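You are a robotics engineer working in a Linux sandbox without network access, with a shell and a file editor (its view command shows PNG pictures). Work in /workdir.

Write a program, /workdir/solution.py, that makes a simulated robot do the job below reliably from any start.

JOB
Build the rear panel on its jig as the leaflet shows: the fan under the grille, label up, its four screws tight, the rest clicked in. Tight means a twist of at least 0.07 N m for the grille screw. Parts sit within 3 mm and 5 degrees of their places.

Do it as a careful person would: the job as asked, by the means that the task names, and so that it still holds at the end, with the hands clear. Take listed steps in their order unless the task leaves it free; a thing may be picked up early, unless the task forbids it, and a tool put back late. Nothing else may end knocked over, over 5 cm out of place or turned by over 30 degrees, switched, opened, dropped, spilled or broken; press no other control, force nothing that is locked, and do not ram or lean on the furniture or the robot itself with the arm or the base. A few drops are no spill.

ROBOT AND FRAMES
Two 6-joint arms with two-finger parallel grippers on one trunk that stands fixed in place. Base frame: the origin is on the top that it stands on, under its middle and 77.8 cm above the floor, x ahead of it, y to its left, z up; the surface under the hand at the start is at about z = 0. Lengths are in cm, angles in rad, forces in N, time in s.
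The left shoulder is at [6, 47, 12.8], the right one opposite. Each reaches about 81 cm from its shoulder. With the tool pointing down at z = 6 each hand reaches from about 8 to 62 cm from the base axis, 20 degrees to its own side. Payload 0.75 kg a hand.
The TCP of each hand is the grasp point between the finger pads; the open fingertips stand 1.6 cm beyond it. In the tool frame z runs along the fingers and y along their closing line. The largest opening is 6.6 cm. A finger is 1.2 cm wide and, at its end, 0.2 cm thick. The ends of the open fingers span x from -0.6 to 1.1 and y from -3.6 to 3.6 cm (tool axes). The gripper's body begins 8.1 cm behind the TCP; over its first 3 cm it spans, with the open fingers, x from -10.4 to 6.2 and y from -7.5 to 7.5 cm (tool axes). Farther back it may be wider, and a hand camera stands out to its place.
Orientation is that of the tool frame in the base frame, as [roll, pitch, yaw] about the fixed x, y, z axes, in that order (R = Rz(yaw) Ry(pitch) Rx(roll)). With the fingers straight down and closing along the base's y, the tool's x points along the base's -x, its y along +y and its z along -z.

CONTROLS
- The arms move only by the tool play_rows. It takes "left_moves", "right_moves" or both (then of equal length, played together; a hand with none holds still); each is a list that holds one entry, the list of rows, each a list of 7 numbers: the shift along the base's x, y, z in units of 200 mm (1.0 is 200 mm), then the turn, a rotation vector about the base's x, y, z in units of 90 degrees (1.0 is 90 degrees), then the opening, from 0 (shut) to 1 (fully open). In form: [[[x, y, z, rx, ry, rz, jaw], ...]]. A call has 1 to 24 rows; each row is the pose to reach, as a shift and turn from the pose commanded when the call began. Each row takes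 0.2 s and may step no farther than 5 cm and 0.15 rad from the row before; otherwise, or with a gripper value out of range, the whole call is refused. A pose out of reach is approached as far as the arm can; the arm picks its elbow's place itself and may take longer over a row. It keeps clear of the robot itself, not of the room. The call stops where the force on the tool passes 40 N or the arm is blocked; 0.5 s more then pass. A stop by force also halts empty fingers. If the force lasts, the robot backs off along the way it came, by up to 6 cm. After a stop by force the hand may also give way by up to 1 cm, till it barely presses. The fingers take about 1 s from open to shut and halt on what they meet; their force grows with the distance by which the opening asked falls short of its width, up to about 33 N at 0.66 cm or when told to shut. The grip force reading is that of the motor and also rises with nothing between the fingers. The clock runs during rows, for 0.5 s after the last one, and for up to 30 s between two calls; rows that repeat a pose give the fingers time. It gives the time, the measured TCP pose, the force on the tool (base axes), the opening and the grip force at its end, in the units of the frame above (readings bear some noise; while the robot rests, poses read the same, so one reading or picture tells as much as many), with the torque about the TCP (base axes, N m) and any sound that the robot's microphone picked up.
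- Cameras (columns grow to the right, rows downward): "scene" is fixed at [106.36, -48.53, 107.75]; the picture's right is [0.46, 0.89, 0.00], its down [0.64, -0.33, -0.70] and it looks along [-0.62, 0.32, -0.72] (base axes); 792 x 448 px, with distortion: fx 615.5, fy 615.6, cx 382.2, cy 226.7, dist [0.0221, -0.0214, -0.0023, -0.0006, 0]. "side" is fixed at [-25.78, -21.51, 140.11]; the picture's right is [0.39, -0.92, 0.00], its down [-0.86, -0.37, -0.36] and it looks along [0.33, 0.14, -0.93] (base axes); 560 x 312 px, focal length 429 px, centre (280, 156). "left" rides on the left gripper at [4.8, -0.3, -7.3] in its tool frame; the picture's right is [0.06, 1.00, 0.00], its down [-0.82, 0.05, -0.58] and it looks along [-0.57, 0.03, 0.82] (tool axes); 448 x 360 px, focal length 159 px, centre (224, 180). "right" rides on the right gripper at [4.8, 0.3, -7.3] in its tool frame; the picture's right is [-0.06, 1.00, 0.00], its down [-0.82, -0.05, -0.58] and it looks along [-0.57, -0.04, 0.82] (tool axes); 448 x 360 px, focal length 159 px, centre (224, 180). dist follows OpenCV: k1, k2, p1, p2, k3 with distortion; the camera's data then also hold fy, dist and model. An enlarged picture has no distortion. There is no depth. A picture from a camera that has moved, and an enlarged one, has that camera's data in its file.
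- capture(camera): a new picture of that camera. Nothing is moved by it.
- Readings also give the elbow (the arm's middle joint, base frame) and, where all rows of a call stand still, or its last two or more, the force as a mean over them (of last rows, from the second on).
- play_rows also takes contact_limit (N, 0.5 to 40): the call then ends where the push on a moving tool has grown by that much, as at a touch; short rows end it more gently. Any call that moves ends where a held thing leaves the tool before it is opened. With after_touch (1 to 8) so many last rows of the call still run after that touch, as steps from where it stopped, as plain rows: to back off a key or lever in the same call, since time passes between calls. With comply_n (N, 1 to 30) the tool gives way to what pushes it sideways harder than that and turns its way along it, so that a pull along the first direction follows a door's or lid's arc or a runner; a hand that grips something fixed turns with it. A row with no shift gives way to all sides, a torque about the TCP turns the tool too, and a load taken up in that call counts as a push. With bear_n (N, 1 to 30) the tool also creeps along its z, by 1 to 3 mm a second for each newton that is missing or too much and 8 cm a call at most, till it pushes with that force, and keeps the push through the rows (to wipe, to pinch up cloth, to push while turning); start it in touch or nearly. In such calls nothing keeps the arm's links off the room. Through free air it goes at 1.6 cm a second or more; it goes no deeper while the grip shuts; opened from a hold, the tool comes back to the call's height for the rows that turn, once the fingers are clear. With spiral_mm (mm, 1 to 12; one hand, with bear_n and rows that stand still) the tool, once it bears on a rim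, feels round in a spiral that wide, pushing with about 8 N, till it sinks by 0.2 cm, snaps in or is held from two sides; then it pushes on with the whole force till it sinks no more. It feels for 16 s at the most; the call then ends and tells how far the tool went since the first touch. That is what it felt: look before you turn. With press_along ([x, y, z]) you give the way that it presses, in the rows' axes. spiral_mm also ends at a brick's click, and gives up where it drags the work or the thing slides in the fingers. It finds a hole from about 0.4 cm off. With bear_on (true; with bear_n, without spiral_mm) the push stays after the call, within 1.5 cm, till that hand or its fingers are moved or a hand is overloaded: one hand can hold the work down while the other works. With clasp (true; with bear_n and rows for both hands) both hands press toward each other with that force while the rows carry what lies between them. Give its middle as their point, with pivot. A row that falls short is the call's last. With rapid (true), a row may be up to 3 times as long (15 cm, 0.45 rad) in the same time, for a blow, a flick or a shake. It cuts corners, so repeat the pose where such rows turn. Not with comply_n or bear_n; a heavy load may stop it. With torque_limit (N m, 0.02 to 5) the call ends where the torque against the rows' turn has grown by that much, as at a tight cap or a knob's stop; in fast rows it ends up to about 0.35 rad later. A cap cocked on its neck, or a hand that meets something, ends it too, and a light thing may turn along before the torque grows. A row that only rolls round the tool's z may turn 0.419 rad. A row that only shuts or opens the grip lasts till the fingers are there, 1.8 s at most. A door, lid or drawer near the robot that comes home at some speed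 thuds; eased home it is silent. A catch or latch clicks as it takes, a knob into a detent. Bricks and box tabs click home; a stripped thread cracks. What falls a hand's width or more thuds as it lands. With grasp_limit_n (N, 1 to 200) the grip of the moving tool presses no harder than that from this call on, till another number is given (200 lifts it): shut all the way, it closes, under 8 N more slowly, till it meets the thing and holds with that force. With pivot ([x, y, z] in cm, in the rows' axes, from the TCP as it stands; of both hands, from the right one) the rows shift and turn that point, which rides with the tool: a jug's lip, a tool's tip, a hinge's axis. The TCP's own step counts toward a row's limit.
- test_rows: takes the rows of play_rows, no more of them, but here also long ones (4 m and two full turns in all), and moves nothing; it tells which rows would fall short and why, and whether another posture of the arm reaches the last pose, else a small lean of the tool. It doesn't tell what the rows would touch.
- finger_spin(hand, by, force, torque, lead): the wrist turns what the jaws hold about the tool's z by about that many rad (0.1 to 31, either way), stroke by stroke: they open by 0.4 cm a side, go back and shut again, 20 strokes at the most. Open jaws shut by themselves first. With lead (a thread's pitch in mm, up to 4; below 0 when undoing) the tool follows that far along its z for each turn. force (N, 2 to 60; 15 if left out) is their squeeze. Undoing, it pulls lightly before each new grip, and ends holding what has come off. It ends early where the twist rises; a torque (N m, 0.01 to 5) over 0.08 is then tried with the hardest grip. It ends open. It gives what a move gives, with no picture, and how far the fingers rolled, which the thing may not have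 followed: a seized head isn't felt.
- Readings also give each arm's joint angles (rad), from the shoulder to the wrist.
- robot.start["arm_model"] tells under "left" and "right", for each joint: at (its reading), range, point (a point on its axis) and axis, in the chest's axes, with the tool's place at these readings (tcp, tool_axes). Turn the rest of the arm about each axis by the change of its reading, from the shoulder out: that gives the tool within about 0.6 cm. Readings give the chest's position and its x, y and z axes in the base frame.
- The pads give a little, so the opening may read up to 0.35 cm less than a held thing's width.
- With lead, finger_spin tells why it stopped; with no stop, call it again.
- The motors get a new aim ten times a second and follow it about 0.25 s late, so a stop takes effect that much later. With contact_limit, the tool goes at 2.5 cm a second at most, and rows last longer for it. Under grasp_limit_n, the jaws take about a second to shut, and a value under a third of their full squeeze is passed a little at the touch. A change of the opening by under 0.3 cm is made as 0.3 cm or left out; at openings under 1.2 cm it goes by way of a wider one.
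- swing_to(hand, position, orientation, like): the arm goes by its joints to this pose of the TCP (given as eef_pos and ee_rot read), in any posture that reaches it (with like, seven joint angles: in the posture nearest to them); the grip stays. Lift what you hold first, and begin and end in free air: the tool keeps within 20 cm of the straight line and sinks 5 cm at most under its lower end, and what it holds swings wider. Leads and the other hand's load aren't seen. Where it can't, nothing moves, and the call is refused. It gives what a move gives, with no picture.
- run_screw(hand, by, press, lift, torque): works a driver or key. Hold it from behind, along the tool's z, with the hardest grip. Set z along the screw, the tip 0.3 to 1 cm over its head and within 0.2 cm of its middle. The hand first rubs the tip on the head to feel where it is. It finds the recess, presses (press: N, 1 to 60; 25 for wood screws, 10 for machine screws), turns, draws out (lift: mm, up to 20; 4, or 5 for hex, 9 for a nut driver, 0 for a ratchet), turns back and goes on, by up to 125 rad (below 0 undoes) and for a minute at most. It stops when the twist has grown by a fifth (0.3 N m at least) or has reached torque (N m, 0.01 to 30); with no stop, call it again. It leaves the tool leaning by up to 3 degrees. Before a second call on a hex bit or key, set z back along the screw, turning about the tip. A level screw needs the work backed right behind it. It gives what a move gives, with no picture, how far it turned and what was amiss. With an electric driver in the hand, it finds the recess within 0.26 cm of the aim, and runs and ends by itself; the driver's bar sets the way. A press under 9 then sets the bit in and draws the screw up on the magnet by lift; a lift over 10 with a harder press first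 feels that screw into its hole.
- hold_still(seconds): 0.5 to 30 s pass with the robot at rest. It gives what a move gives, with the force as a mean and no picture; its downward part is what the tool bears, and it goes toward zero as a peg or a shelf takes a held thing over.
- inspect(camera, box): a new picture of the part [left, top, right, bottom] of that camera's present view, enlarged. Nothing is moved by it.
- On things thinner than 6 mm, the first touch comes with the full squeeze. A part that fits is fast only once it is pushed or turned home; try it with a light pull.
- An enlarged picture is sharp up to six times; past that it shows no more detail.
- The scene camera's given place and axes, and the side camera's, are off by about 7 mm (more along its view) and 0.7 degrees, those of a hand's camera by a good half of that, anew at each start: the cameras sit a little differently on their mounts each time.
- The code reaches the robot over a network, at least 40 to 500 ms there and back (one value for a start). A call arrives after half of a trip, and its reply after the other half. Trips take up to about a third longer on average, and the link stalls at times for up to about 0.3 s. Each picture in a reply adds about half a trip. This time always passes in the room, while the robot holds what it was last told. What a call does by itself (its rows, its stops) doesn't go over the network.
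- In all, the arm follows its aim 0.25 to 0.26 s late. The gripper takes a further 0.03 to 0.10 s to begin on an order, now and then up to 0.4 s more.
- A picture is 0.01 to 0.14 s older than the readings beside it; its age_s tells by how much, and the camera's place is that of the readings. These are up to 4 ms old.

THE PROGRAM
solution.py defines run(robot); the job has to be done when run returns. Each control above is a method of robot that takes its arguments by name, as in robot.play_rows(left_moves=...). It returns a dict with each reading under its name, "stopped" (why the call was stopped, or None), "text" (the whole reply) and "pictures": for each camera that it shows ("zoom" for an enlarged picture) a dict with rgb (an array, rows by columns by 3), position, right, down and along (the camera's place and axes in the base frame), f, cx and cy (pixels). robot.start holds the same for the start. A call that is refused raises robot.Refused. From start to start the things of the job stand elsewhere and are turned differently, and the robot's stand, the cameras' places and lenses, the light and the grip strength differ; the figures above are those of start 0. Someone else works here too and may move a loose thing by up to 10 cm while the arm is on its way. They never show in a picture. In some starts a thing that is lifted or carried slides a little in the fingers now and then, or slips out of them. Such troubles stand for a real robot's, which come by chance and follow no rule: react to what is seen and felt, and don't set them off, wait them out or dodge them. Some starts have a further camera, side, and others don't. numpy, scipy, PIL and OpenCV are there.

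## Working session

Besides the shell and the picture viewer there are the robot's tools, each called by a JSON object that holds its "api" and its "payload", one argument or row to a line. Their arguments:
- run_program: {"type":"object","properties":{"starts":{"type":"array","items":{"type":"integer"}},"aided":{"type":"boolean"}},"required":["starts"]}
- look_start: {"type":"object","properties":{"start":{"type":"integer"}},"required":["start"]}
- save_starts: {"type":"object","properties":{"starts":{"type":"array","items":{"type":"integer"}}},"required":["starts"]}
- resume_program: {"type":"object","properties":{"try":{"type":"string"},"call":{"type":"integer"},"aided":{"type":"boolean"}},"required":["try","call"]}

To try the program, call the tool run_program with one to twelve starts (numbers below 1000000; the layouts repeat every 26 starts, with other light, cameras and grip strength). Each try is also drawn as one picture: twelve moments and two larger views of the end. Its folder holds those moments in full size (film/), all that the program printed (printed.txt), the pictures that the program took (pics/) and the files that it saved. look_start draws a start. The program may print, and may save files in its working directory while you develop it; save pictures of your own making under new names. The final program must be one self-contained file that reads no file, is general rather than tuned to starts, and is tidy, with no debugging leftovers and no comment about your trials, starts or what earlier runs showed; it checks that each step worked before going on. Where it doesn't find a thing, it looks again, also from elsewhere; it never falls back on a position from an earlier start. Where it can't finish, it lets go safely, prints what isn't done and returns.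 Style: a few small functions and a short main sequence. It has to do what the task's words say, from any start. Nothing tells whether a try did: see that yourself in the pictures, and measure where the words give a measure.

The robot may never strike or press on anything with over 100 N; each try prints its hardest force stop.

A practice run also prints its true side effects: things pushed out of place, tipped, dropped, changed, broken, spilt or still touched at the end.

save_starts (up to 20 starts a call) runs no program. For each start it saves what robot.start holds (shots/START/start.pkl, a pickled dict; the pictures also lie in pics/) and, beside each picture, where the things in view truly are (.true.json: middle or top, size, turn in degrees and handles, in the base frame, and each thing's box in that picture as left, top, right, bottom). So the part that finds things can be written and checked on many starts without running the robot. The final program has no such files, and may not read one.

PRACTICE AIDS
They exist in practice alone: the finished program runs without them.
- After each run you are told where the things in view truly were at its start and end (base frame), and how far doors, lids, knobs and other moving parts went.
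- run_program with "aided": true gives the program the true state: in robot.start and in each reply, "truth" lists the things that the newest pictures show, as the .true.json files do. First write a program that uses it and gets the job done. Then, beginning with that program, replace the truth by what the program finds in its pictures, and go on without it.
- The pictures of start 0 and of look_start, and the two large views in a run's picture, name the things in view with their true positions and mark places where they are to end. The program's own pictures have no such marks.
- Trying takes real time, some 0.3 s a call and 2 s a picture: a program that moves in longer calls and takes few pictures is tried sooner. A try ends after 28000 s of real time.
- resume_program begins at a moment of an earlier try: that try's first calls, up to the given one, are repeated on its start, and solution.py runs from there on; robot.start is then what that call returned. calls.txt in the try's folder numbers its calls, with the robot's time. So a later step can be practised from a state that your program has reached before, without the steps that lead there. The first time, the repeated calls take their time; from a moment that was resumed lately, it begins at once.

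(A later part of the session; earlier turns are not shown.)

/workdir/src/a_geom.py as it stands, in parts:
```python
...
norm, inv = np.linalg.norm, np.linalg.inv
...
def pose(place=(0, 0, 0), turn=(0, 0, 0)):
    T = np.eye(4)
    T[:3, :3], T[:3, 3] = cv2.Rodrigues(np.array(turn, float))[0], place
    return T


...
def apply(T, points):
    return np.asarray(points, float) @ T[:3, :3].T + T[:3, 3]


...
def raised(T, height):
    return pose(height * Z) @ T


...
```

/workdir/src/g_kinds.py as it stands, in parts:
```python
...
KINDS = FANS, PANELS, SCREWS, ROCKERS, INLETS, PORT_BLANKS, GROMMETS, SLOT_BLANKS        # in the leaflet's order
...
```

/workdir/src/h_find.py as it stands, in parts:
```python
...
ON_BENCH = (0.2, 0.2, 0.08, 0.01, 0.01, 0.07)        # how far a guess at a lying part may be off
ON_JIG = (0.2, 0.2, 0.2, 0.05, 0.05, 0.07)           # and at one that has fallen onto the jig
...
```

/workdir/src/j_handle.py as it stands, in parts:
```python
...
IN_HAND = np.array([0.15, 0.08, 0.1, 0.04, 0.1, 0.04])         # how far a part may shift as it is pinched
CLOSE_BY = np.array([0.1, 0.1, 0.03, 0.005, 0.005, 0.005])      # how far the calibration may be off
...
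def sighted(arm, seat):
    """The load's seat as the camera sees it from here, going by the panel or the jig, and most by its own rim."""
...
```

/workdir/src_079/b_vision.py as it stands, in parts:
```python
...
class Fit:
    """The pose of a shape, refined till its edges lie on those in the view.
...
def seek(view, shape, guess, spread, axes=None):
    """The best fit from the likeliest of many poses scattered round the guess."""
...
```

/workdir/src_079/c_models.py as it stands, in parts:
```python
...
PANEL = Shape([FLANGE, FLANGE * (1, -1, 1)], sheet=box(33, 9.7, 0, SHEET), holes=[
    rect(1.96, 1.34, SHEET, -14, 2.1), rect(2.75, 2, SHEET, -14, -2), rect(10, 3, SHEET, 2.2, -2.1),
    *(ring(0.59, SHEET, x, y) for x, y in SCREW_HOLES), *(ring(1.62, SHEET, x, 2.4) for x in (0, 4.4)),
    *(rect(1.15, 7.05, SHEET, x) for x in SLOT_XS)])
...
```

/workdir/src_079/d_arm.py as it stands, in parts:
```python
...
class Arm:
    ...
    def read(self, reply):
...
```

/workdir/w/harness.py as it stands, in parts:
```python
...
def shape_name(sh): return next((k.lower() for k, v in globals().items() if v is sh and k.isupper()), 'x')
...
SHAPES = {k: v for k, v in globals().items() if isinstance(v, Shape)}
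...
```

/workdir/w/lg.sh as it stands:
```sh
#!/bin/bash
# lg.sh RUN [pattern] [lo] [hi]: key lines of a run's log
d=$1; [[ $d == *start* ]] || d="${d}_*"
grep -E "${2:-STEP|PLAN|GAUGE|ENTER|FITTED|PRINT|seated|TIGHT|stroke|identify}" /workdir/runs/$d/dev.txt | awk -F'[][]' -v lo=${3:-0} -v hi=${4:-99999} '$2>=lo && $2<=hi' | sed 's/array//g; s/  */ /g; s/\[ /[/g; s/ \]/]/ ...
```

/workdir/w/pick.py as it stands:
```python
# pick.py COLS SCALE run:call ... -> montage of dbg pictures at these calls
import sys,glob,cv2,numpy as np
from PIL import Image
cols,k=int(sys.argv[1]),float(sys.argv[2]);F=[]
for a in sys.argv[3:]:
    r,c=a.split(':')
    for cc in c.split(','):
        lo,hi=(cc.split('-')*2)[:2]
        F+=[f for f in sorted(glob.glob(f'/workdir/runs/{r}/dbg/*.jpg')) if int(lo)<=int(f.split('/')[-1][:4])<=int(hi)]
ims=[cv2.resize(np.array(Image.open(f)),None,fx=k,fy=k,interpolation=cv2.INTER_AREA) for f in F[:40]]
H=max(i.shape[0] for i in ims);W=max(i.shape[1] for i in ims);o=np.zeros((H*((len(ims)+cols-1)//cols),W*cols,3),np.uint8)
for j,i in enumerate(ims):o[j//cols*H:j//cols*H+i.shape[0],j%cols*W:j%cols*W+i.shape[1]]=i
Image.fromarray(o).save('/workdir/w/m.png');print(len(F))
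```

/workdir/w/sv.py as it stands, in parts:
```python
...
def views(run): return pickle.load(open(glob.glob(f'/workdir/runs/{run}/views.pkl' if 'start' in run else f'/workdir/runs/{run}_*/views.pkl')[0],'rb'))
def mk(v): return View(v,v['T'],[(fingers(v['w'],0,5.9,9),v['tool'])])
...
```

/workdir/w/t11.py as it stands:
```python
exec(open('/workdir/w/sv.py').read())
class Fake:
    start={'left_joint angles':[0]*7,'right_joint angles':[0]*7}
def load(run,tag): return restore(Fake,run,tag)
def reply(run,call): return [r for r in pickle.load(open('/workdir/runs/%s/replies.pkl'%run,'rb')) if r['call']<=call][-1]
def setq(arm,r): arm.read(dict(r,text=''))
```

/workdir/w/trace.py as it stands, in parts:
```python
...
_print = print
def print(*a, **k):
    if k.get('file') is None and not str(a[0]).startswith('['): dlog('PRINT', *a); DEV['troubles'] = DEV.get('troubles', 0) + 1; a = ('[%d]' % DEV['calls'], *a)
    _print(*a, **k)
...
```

View /workdir/w/m.png

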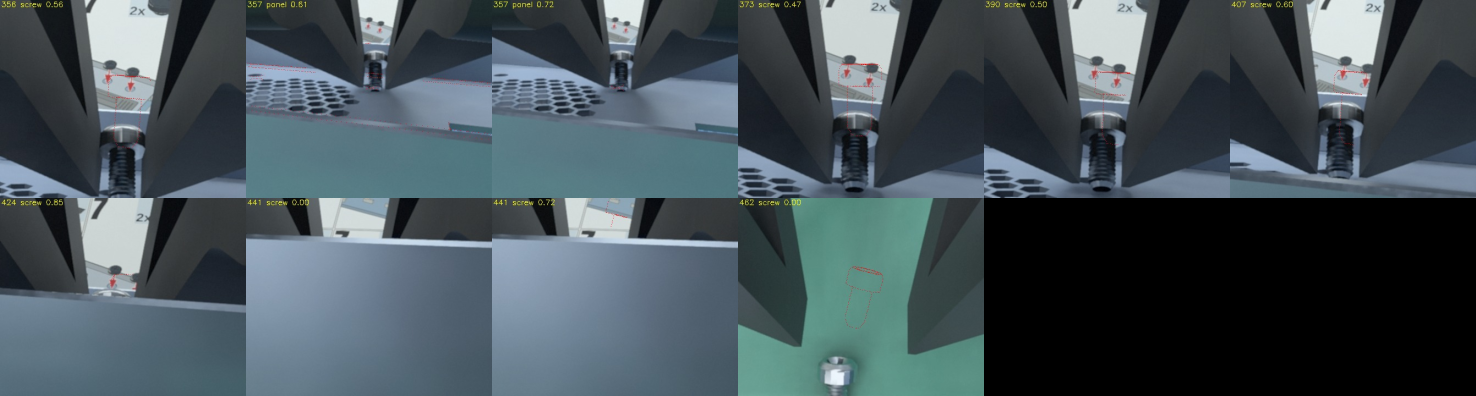

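```bash
cd /workdir && W=150 w/lg.sh 081_start79 "PLAN|GAUGE|ENTER|PRINT|SEATED|fit panel|fit screw|FITTED" 268 343 | cut -c1-160; python w/pick.py 6 0.55 081_start79:285-345
```

```text
[269] fit screw share 0.49 moved [-0.1 0.14 -0.03 0.09 -0.06 1.19] at [37.46 7.57 0.39]
[269] PLAN screw left from [37.8 8.2 0.6] to [28. 13.5 3.2] z 1.00 final True lean 45 30 w 0.85 2.1 s
[272] fit screw share 0.62 moved [0.15 -0.05 -0.02 0.03 -0.04 1.08] at [37.61 7.52 0.37]
[285] fit screw share 0.92 moved [0.12 -0.14 0.01 -0.01 -0.65 -0.26] at [37.91 7.29 3.35]
[285] GAUGE screw change [0.12 -0.13 0.03 -0.24 -0.6 -0.28] vs nominal [-0.02 -0.01 0.12 -0.1 -0.29 0.24] w 0.78 depth 9.97
[288] fit screw share 0.90 moved [0. -0. 0. 0.06 -0.32 -0.11] at [27.89 13.5 6.01]
[288] GAUGE screw change [0. 0. 0. 0.11 -0.31 -0.01] vs nominal [-0.02 -0.01 0.11 -0.13 -0.61 0.27] w 0.78 depth 9.97
[290] fit screw share 0.85 moved [0.04 0.02 -0.02 0.72 -0.57 -0.35] at [28. 13.44 4.57]
[290] GAUGE screw change [0.02 0.02 -0.01 0.86 -0.38 -0.02] vs nominal [-0.04 0.01 0.13 -0.8 -1.13 0.68] w 0.78 depth 9.99
[291] fit panel share 0.44 moved [-0.34 -0. -0.04 -0.01 0.06 0.01] at [25.13 7.96 3.46]
[291] fit panel share 0.19 moved [0.09 0.01 0. 0. 0. -0.] at [25.23 7.97 3.46]
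[300] fit screw share 0.87 moved [-0.21 -0.06 0.04 -3.67 15.9 -0.05] at [27.71 13.3 3.64]
[300] GAUGE screw change [-0.22 -0.06 0.05 -3.63 15.42 0.] vs nominal [0.13 -0.01 -0.03 0.01 14.68 0.13] w 0.78 depth 9.94
[307] fit screw share 0.62 moved [-0.06 0.02 0.01 0.13 4.43 -0.03] at [27.89 13.45 3.56]
[307] GAUGE screw change [-0.04 0.02 0.01 -0.2 3.97 0.12] vs nominal [0.16 0.02 -0.06 -0.43 18.62 0.36] w 0.78 depth 9.95
[321] fit screw share 0.69 moved [-0.06 0. 0.02 -0.05 4.67 -0.13] at [27.71 13.28 3.59]
[321] GAUGE screw change [-0.04 0. 0.01 -0.1 3.57 -0.02] vs nominal [0.17 0.03 -0.1 -0.79 22.16 0.72] w 0.78 depth 9.96
[334] fit screw share 0.83 moved [-0.07 -0.02 0.07 -1.39 10.02 -0.24] at [27.84 13.33 3.64]
[334] GAUGE screw change [-0.11 -0.03 0.07 -1.41 10.07 -0.22] vs nominal [0.18 0.02 -0.23 -0.82 32.33 1.1] w 0.78 depth 9.96
[342] fit screw share 0.00 moved [0. 0. 0. 0. 0. 0.] at [27.68 13.29 3.67]
[342] fit screw share 0.36 moved [0.31 0.04 1.19 -0.99 -6.73 -0.13] at [27.99 13.34 4.86]
[342] GAUGE screw change [0.31 0.11 1.23 0.7 -6.55 0.29] vs nominal [-1.06 0.06 -0.49 -0.73 25.75 0.59] w 0.78 depth 10.39
[343] ENTER stand_in False [0.43 -0.09 1.79 2.06 -8.43 -0.35] [-2.2, 7.7, 15.7] False
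12
```

View /workdir/w/m.png

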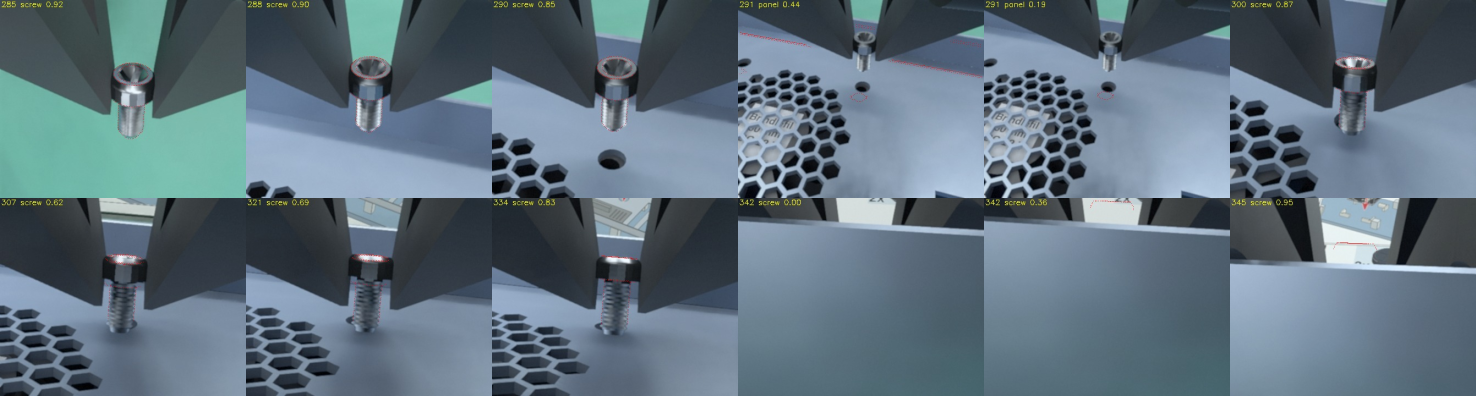

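```bash
cd /workdir && cat > w/t43.py <<'EOF'
"""sighted(): first and second fit, per kind; alternative = rim fit straight from the prior"""
exec(open('/workdir/w/t11.py').read())
import glob, collections
R=collections.defaultdict(list); S2=CLOSE_BY*(1,1,.3,.2,.2,1)
for r in sorted(glob.glob('/workdir/runs/077_*')+glob.glob('/workdir/runs/081_*')):
    V=pickle.load(open(r+'/views.pkl','rb')); F=pickle.load(open(r+'/fits.pkl','rb'))
    for i,(f,g) in enumerate(zip(F,F[1:])):
        if f['args'] and np.array_equal(f['args'][0],CLOSE_BY):
            name=f['blockers'] and F[i-1]['shape']; kind=next(k for k in KINDS if shape_name(k.shape)==name); seat=f['args'][1]
            v=mk(V[f['view']]); v.blockers+=[(SHAPES[n.upper()],T) for n,T in f['blockers'] if n.upper() in SHAPES]; v.scope=raised(seat,kind.entry)[:3,3],kind.shape.radius
            h=seek(v,SHAPES[f['shape'].upper()],f['guess'],S2,seat); at=lambda T:apply(T@inv(f['guess']),seat[:3,3])-seat[:3,3]
            R[name].append((f['share'],norm(at(f['T'])[:2]),g['share'],norm(at(g['T'])[:2]),h.share,norm(at(h.T)[:2]),norm((at(h.T)-at(g['T']))[:2]),r[-11:],V[f['view']]['call']))
pickle.dump(R,open('/workdir/w/sighted.pkl','wb'))
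for k,a in R.items():
    A=np.array([x[:7] for x in a]); _print(k,len(A),'p5',np.percentile(A,5,0),'p50',np.percentile(A,50,0),'p95',np.percentile(A,95,0))
    for x in a:
        if x[2]<.45 or x[6]>.06 or x[3]>.25: _print('    ',np.array(x[:7]),*x[7:])
EOF
timeout 570 python w/t43.py
```

```text
fan 24 p5 [0.77 0.02 0.78 0.02 0.77 0.02 0.  ] p50 [0.86 0.05 0.89 0.05 0.9  0.04 0.01] p95 [0.95 0.07 0.95 0.08 0.94 0.07 0.01]
     [0.77 0.05 0.73 0.09 0.72 0.05 0.07] 077_start47 195
screw 96 p5 [0.48 0.02 0.64 0.02 0.7  0.02 0.01] p50 [0.68 0.07 0.86 0.06 0.86 0.07 0.03] p95 [0.88 0.14 1.   0.14 1.   0.15 0.12]
     [0.73 0.11 0.76 0.12 0.77 0.09 0.13] 077_start39 246
     [0.96 0.08 1.   0.1  1.   0.16 0.07] 077_start40 399
     [0.71 0.02 0.79 0.04 0.87 0.17 0.13] 077_start43 583
     [0.84 0.17 0.68 0.18 0.68 0.11 0.07] 077_start44 242
     [0.98 0.06 0.88 0.06 0.88 0.13 0.09] 077_start46 229
     [0.73 0.07 1.   0.07 1.   0.14 0.07] 081_start62 243
     [0.84 0.13 0.67 0.14 0.77 0.2  0.07] 081_start65 229
     [0.59 0.15 0.95 0.17 0.82 0.02 0.17] 081_start65 271
     [0.85 0.04 0.88 0.04 0.87 0.16 0.12] 081_start74 463
     [0.69 0.05 0.82 0.06 0.86 0.08 0.1 ] 081_start77 283
     [0.44 0.34 0.19 0.25 0.74 0.1  0.34] 081_start79 291
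     [0.61 0.08 0.72 0.07 0.76 0.02 0.07] 081_start79 357
     [0.9  0.11 0.9  0.1  0.9  0.03 0.08] 081_start79 612
     [0.49 0.06 0.93 0.07 0.88 0.11 0.07] 081_start80 312
     [0.77 0.08 0.86 0.09 0.9  0.1  0.06] 081_start80 398
     [0.55 0.07 0.94 0.06 0.86 0.16 0.12] 081_start81 359
rocker 28 p5 [0.74 0.01 0.95 0.02 0.95 0.02 0.  ] p50 [0.87 0.05 1.   0.05 1.   0.05 0.01] p95 [0.94 0.09 1.   0.09 1.   0.09 0.02]
inlet 24 p5 [0.86 0.02 0.74 0.02 0.74 0.02 0.  ] p50 [0.94 0.05 0.99 0.05 0.99 0.05 0.01] p95 [0.99 0.08 1.   0.08 1.   0.07 0.01]
port_blank 24 p5 [0.57 0.02 0.6  0.02 0.63 0.02 0.01] p50 [0.7  0.05 0.78 0.06 0.78 0.06 0.01] p95 [0.78 0.12 0.96 0.15 0.96 0.13 0.03]
grommet 53 p5 [0.51 0.01 0.   0.01 0.   0.   0.  ] p50 [0.62 0.04 1.   0.04 1.   0.02 0.01] p95 [0.94 0.11 1.   0.11 1.   0.11 0.08]
     [0.6  0.11 0.   0.11 0.   0.   0.11] 077_start47 1149
     [0.56 0.06 0.43 0.07 1.   0.04 0.07] 077_start48 1143
     [0.69 0.01 0.   0.01 0.   0.   0.01] 077_start49 1034
     [0.53 0.03 0.   0.03 0.   0.   0.03] 077_start50 1071
     [0.54 0.01 0.07 0.01 0.07 0.03 0.01] 077_start50 1132
     [0.78 0.03 0.   0.03 0.   0.   0.03] 077_start50 1145
     [0.79 0.03 0.   0.03 0.   0.   0.03] 077_start50 1154
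     [0.78 0.03 0.   0.03 0.   0.   0.03] 077_start50 1163
     [0.49 0.05 0.25 0.03 0.11 0.01 0.04] 077_start50 1216
     [0.52 0.14 0.58 0.12 1.   0.1  0.08] 081_start62 1341
     [0.56 0.08 0.35 0.04 1.   0.03 0.04] 081_start62 1371
     [0.93 0.02 0.   0.02 0.   0.   0.02] 081_start74 1253
     [0.65 0.06 0.   0.06 0.   0.   0.06] 081_start75 996
     [0.6  0.07 0.25 0.11 1.   0.04 0.1 ] 081_start76 1149
     [0.49 0.01 0.33 0.09 0.4  0.06 0.02] 081_start77 1150
     [0.63 0.02 0.   0.02 0.   0.   0.02] 081_start78 1021
     [1.   0.09 1.   0.11 0.   0.   0.11] 081_start79 1249
     [0.91 0.03 0.   0.03 0.   0.   0.03] 081_start79 1293
     [0.45 0.05 0.24 0.08 1.   0.02 0.06] 081_start80 1028
     [0.8  0.02 0.   0.02 0.   0.   0.02] 081_start81 1058
     [0.53 0.01 0.   0.01 1.   0.01 0.01] 081_start81 1123
slot_blank 104 p5 [0.74 0.02 0.87 0.02 0.86 0.   0.  ] p50 [0.84 0.05 1.   0.06 0.99 0.05 0.01] p95 [0.93 0.18 1.   0.18 1.   0.11 0.18]
     [0.93 0.13 0.91 0.13 0.92 0.03 0.13] 077_start39 1325
     [0.9  0.18 0.96 0.17 0.93 0.01 0.17] 077_start44 1253
     [0.8  0.19 0.9  0.19 0.91 0.04 0.19] 077_start44 1297
     [0.85 0.19 0.96 0.19 0.92 0.01 0.19] 077_start47 1245
     [0.88 0.22 0.96 0.22 0.93 0.02 0.22] 077_start47 1308
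     [0.8  0.26 0.96 0.26 0.98 0.04 0.26] 077_start47 1354
     [0.81 0.08 0.96 0.08 0.96 0.04 0.07] 081_start62 1556
     [0.79 0.11 0.94 0.11 0.92 0.   0.11] 081_start65 1356
     [0.84 0.17 1.   0.17 0.99 0.05 0.15] 081_start73 1343
     [0.88 0.18 1.   0.18 0.97 0.05 0.18] 081_start73 1403
     [0.81 0.34 0.86 0.34 0.86 0.02 0.34] 081_start73 1464
     [0.77 0.08 0.81 0.08 0.81 0.01 0.08] 081_start78 1270
     [0.81 0.08 0.93 0.08 0.94 0.01 0.08] 081_start80 1256
     [0.83 0.1  0.91 0.1  0.91 0.01 0.1 ] 081_start81 1311
```

```bash
cd /workdir && cat > w/t44.py <<'EOF'
"""panel fits: share and crosswise, by use"""
exec(open('/workdir/w/t11.py').read())
import glob
G=[];L=[]
for r in sorted(glob.glob('/workdir/runs/077_*')+glob.glob('/workdir/runs/081_*')+glob.glob('/workdir/runs/068_*')):
    V=pickle.load(open(r+'/views.pkl','rb'))
    for f in pickle.load(open(r+'/fits.pkl','rb')):
        if f['shape']=='panel' and f['args'] and (np.array_equal(f['args'][0],IN_HAND) or np.array_equal(f['args'][0],ON_BENCH)or np.array_equal(f['args'][0],ON_JIG) or f['args'][0][0]==.06):
            v=mk(V[f['view']]); v.blockers+=[(SHAPES[n.upper()],T) for n,T in f['blockers'] if n.upper() in SHAPES]
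            fit=Fit(v,PANEL,f['T'],f['args'][0],(3,2,2)); off=Fit(v,PANEL,f['T']@pose(2*X),f['args'][0],(3,2,2))
            (G if np.array_equal(f['args'][0],IN_HAND) else L).append((fit.crosswise,fit.share,off.crosswise,off.share))
for n,A in (('gauge',G),('other',L)):
    A=np.array(sorted(A)); _print(n,len(A)); _print(A[:10].T); _print('shifted 2 cm: crosswise max',np.sort(A[:,2])[-6:])
EOF
timeout 570 python w/t44.py; grep -h "ENTER stand_in True" -B3 runs/081_*/dev.txt runs/077_*/dev.txt | grep GAUGE | python -c "
import sys,re,numpy as np
a=[np.array(re.findall(r'nominal \[(.*?)\]',l)[0].split(),float) for l in sys.stdin if 'nominal [' in l]
print(len(a),np.sort(np.array(a)[:,4]).round())"
```

```text
gauge 135
[[0.15 0.2  0.2  0.24 0.33 0.35 0.36 0.38 0.38 0.39]
 [0.7  0.62 0.61 0.61 0.78 0.75 0.69 0.74 0.77 0.72]
 [0.35 0.35 0.23 0.28 0.55 0.25 0.2  0.26 0.46 0.5 ]
 [0.76 0.65 0.63 0.63 0.82 0.74 0.7  0.73 0.83 0.74]]
shifted 2 cm: crosswise max [0.44 0.46 0.5  0.5  0.53 0.55]
other 105
[[0.1  0.16 0.2  0.21 0.26 0.28 0.28 0.28 0.28 0.32]
 [0.19 0.6  0.62 0.28 0.67 0.68 0.63 0.72 0.46 0.74]
 [0.1  0.21 0.37 0.25 0.42 0.32 0.19 0.19 0.27 0.47]
 [0.18 0.64 0.65 0.32 0.73 0.71 0.65 0.72 0.48 0.77]]
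shifted 2 cm: crosswise max [0.58 0.58 0.59 0.62 0.64 0.64]
92 [-3. -2. -2. -2. -2. -2. -2. -2. -2. -1. -1. -1. -1. -1. -1. -1. -1. -1.
 -1. -1. -1. -0. -0. -0. -0. -0. -0. -0. -0. -0. -0. -0. -0. -0. -0. -0.
 -0. -0.  0.  0.  0.  0.  0.  0.  1.  1.  1.  1.  1.  1.  1.  1.  1.  2.
  2.  2.  2.  2.  2.  2.  2.  2.  2.  2.  2.  2.  2.  2.  3.  3.  3.  3.
  3.  3.  3.  4.  4.  4.  4.  4.  5.  5.  5.  5.  5.  6.  7.  9.  9. 10.
 10. 12.]
```

```bash
cd /workdir && sed -i 's/append((fit.crosswise,fit.share,off.crosswise,off.share))/append((fit.crosswise,fit.share,off.crosswise,off.share,int(r[-2:].strip("t")),V[f["view"]]["call"]))/; s/+glob.glob(.\/workdir\/runs\/068_\*.)//' w/t44.py && timeout 570 python w/t44.py
```

```text
gauge 84
[[  0.75   0.75   0.77   0.77   0.79   0.79   0.79   0.8    0.8    0.82]
 [  0.77   0.81   0.75   0.7    0.72   0.7    0.79   0.89   0.76   0.71]
 [  0.28   0.2    0.24   0.23   0.22   0.19   0.21   0.28   0.19   0.21]
 [  0.71   0.72   0.72   0.6    0.63   0.63   0.72   0.83   0.64   0.65]
 [ 42.    79.    50.    62.    80.    80.    44.    72.    79.    73.  ]
 [225.   211.   252.   209.   225.   231.   197.   180.   216.   257.  ]]
shifted 2 cm: crosswise max [0.33 0.33 0.34 0.35 0.37 0.4 ]
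other 56
[[  0.21   0.4    0.63   0.68   0.73   0.81   0.87   0.87   0.88   0.89]
 [  0.28   0.17   0.81   0.82   0.84   0.93   0.83   0.84   0.87   0.81]
 [  0.25   0.33   0.36   0.34   0.35   0.32   0.27   0.43   0.42   0.29]
 [  0.32   0.25   0.74   0.7    0.76   0.84   0.73   0.72   0.75   0.74]
 [ 40.    74.    48.    78.    74.    72.    50.    75.    45.    65.  ]
 [191.   237.   214.   190.   244.   172.   241.   195.   266.   210.  ]]
shifted 2 cm: crosswise max [0.5  0.5  0.51 0.52 0.57 0.64]
```

```bash
cd /workdir; wc -l src/*; cat src/j_handle.py
```

```text
  111 src/a_geom.py
  218 src/b_vision.py
   64 src/c_models.py
  287 src/d_arm.py
  116 src/e_calib.py
   30 src/f_room.py
   80 src/g_kinds.py
  253 src/h_find.py
  109 src/i_plan.py
  250 src/j_handle.py
  161 src/k_job.py
 1679 total


# ---------------------------------------------------------------- picking up and setting down

IN_HAND = np.array([0.15, 0.08, 0.1, 0.04, 0.1, 0.04])         # how far a part may shift as it is pinched
CLOSE_BY = np.array([0.1, 0.1, 0.03, 0.005, 0.005, 0.005])      # how far the calibration may be off


def watch(arm, part, margin=1.5):
    """An enlarged view of the part, with what may stand in front of it."""
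    view = arm.look(part.middle(), 2 * part.shape.radius + margin)
    view.blockers += [(thing.shape, thing.T) for thing in arm.things if thing is not part
                      and thing.shape.distance(apply(inv(thing.T), part.middle())) < part.shape.radius + 5]
    view.blockers += [(COVER, panel.T) for panel in at_home(arm.things, PANELS)]
    return view


def trusted(fit, part, share):
    """Whether a fit finds that share of the edges. The panel's flanges fit anywhere along it, so its holes must too."""
    return fit.share > share and (part.kind is not PANELS or fit.crosswise > 0.62)


def locate(arm, part):
    """Measures afresh where a loose part lies, unless it is hidden from here."""
    view = watch(arm, part, 3)
    if part.kind is not PANELS and view.sees(apply(part.T, part.shape.points)).mean() < 0.5:
        return
    fit = seek(view, part.shape, part.T, ON_JIG if ground(arm.things, part.middle()) else ON_BENCH)
    if not trusted(fit, part, 0.3 if part.kind is SCREWS else 0.55) or fit.crosswise < 0.6 * fit.share:
        raise Lost(part)
    part.T = fit.T


def in_fingers(arm, view, spread):
    """The load's fit in the view, also tried nearer and farther."""
    part, axes = arm.load, arm.tool() @ pose(TIP - 0.5 * Z)
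    T = seek(view, part.shape, part.T, spread, axes).T
    line = apply(T, part.shape.middle) - view.T[:3, 3]
    return max((Fit(view, part.shape, part.T, spread, (3, 2, 2), axes, pose(share * line) @ T)
                for share in np.linspace(-0.04, 0.04, 7)), key=lambda fit: fit.snug - fit.strain / 3)


def gauge(arm):
    """Measures how the load sits in the fingers."""
    part, view = arm.load, watch(arm, arm.load)
    fit = in_fingers(arm, view, IN_HAND)
    if not trusted(fit, part, 0.45):
        wider = in_fingers(arm, view, 3 * IN_HAND)
        fit = wider if wider.share + wider.crosswise > fit.share + fit.crosswise + 0.2 else fit
    if not trusted(fit, part, 0.3):
        raise Trouble('the %s sits askew in the fingers' % part.kind.name)
    part.T, arm.held = fit.T, inv(arm.tool()) @ fit.T


def back_off(arm):
    arm.slide(arm.tool() @ pose(-HOVER * Z), learn=False)


def pick(part, arm, grip, width):
    arm.jaw = gape(width)
    arm.travel(part.T @ grip @ pose(-HOVER * Z))
    locate(arm, part)
    hold = part.T @ grip
    over = bottom(hold, fingers(arm.jaw, 0, 1).points) - bottom(part.T, part.shape.points)
    arm.settle(hold @ pose(-1.5 * Z), 0.1)
    arm.slide(raised(hold, 0.35 - min(over, 0.35)), 0.2, learn=False)
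    if over > 0.35:
        arm.settle(hold, 0.08)
    else:
        arm.alight(raised(hold, -over), TIP, 0.08, 0.05)
    arm.grip(0)
    if arm.opening < max(width - 1.2, SHUT):
        arm.grip(gape(width))
        back_off(arm)
        raise Lost(part)
    arm.load, arm.held, arm.pinch = part, inv(arm.tool()) @ part.T, max(width, arm.opening)
    arm.slide(raised(arm.tool(), HOVER))


def hold_at(arm, T, tolerance):
    arm.settle(T @ inv(arm.held), tolerance, arm.held[:3, 3])


def let_go(arm):
    arm.load = None
    arm.grip(gape(arm.pinch))
    back_off(arm)


def set_down(arm, T):
    part = arm.load
    arm.travel(raised(T, HOVER) @ inv(arm.held))
    hold_at(arm, raised(T, 0.5), 0.15)
    arm.slide(T @ inv(arm.held), 0.2, learn=False)
    let_go(arm)
    if not any(np.allclose(T[2, 2:], rest[2, 2:]) for rest in part.kind.rests):
        raise Lost(part)                             # it topples, so it is looked for afresh
    locate(arm, part)


def handiest(arm, places):
    """Of these poses and their twins, the one in which the load is best put down as it is held."""
    costs, twins = hold_costs(arm, arm.load, places, inv(arm.held)[None], np.array([arm.pinch]), -0.15)
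    if not np.isfinite(costs).any():
        raise Trouble('the %s cannot be put down as it is held' % arm.load.kind.name)
    best = (costs[:, 0] + 0.03 * norm(places[:, :3, 3] - arm.load.T[:3, 3], axis=1)).argmin()
    return places[best] @ arm.load.kind.twins[twins[best, 0]]


def put_aside(arm):
    """Puts the load down on the bench: on one of its rests, or else just as it hangs."""
    part = arm.load
    try:
        place = handiest(arm, stages(part, arm.things, part.kind.rests + part.kind.drops))
    except Trouble:
        place = handiest(arm, stages(part, arm.things, [raised(landed(part.shape, part.T), 0.3)]))
    set_down(arm, place)


def move(arms, doubt, part, seat, direct):
    """Moves the part to a spot from which its seat is easier to get to; with direct, into the seat if it can."""
    planned = plan(arms, part, seat, direct, doubt)
    if not planned:
        arm, grip, width = makeshift(arms, part)
        pick(part, arm, grip, width)
        return put_aside(arm)
    arm, grip, part.T, target, final = planned
    pick(part, arm, part.kind.grips[grip], part.kind.widths[grip])
    gauge(arm)
    return fit_in(arm, seat) if final else set_down(arm, target)


# ---------------------------------------------------------------- fitting

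def sighted(arm, seat):
    """The load's seat as the camera sees it from here, going by the panel or the jig, and most by its own rim."""
    base = [thing for thing in arm.things if thing.shape is JIG or thing.shape is PANEL and thing.home][-1]
    kind, T = arm.load.kind, base.T
    view = arm.look(seat[:3, 3], 2 * kind.shape.radius + 6)
    view.blockers += [(thing.shape, thing.T) for thing in arm.things if isinstance(thing, Part) and thing is not base
                      and (thing is arm.load or thing.home and thing.kind is not FANS)]
    for spread, reach in ((CLOSE_BY, np.inf), (CLOSE_BY * (1, 1, 0.3, 0.2, 0.2, 1), kind.shape.radius)):
        view.scope = raised(seat, kind.entry)[:3, 3], reach
        fit = seek(view, base.shape, T, spread, pose(seat[:3, 3]))
        T = fit.T if fit.share > 0.4 else T
    return T @ inv(base.T) @ seat


def height(arm, seat):
    """How far the load's foot is above the seat."""
    return (arm.tool() @ arm.held)[2, 3] - seat[2, 3]


def lay_in(arm, seat):
    hold_at(arm, raised(seat, arm.load.kind.entry + 0.4), 0.08)
    arm.slide(raised(seat, -0.1) @ inv(arm.held), 0.15, learn=False)
    return height(arm, seat) < 0.35


def press_home(arm, point, depth):
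    """Presses that point of the tool harder and harder toward a place so far below, till something snaps."""
    q = arm.joints(raised(arm.tool(), -depth))
    for force in range(15, 60, 5):
        if arm.latched or arm.thrust > 30 or not arm.press(q, point, force):
            break
    arm.relax()
    return arm.latched


def thumb(arm, seat):
    """Lets go of a part that slides in the fingers, and presses on its top with their ends."""
    part, tool = arm.load, seat @ inv(arm.held)
    T = pose(seat[:3, 3] - apply(tool, TIP)) @ tool
    T = raised(T, seat[2, 3] + part.shape.points[:, 2].max() - bottom(T, finger_section(0, 0)))
    let_go(arm)
    arm.grip(arm.pinch - 0.7)
    arm.alight(T, TIP, 0.08, 0.1)
    if not press_home(arm, TIP, 0):
        raise Trouble('the %s does not click' % part.kind.name)
    return True


def click_in(arm, seat):
    """Feels a part into its hole and presses it home."""
    hold_at(arm, raised(seat, arm.load.kind.entry + 0.25), 0.05)
    arm.latched = False
    arm.play([inverse(arm.aim, arm.sign)] * 3, bear_n=10, spiral_mm=4, press_along=[0, 0, -1])
    if arm.latched or height(arm, seat) < 0.65 and press_home(arm, arm.held[:3, 3], height(arm, seat)):
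        return True
    return arm.pinch > 2 and height(arm, seat) < 0.25 and thumb(arm, seat)


def stand_in(arm, seat):
    """Lowers a screw into its hole, trying places close round it. It stays low, as the thread may have caught."""
    ahead = spin(Z, heading(seat[:3, 3] - arm.camera(arm.q, arm.errors)[:3, 3]))
    for aside in ((-0.06, 0, 0), (-0.09, 0.06, 0), (-0.09, -0.06, 0), (0, 0, 0), (-0.16, 0, 0)):
        mouth = pose(apply(ahead, aside)) @ raised(seat, SCREWS.entry)
        arm.alight(mouth @ inv(arm.held), arm.held[:3, 3], 0.04, SCREWS.entry)
        for _ in range(2):
            if height(arm, seat) > 0.12:
                aim = inverse(arm.aim, arm.sign)
                arm.play(np.linspace(aim, arm.dipped(aim, 0.4), 4))
        gauge(arm)
        if height(arm, seat) < 0.25 and arm.load.T[2, 2] > 0.98:
            return True
        arm.follow([arm.dipped(arm.q, height(arm, seat) - 0.9)], learn=False)
    return False


def in_seat(arm, part, seat):
    """The pose of a part as it is seen in this seat; None if it is not seen there."""
    part.T = seat
    fit = seek(watch(arm, part), part.shape, seat, (0.06, 0.06, 0.2, 0.03, 0.03, 0.02))
    return fit.T if trusted(fit, part, 0.5) else None


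def check_seat(arm, part, seat):
    """Looks whether a part that was let go sits in its seat, if need be from other sides too."""
    for turn in (0, 35, -70):
        if turn:
            arm.slide(raised(arm.tool(), 1) @ spin(Z, turn), 1)
        seen = in_seat(arm, part, seat)
        if seen is not None and norm(apply(seen, part.shape.points) - apply(seat, part.shape.points), axis=1).max() < 0.35:
            return
    if seen is None:
        raise Lost(part)
    part.T = seen
    raise Trouble('the %s does not sit right' % part.kind.name)


def fit_in(arm, seat):
    """Puts the load into its seat and lets go."""
    part, kind = arm.load, arm.load.kind
    enter = {FANS: lay_in, PANELS: lay_in, SCREWS: stand_in}.get(kind, click_in)
    seat = handiest(arm, seat[None])
    arm.travel(raised(seat, kind.entry + 2) @ inv(arm.held))
    for _ in range(2 if kind is SCREWS else 4):
        gauge(arm)
        hold_at(arm, raised(seat, kind.entry + 0.8), 0.15)
        gauge(arm)
        aim = seat if kind is PANELS else sighted(arm, seat)
        if enter(arm, aim):
            let_go(arm)
            check_seat(arm, part, aim)
            if enter is click_in and not arm.latched:
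                raise Trouble('the %s has sprung out again' % kind.name)
            part.T, part.home = seat, True
            return
        arm.slide(raised(arm.tool(), kind.entry + 0.8 - height(arm, seat)), learn=False)
    raise Trouble('the %s does not go in' % kind.name)
```

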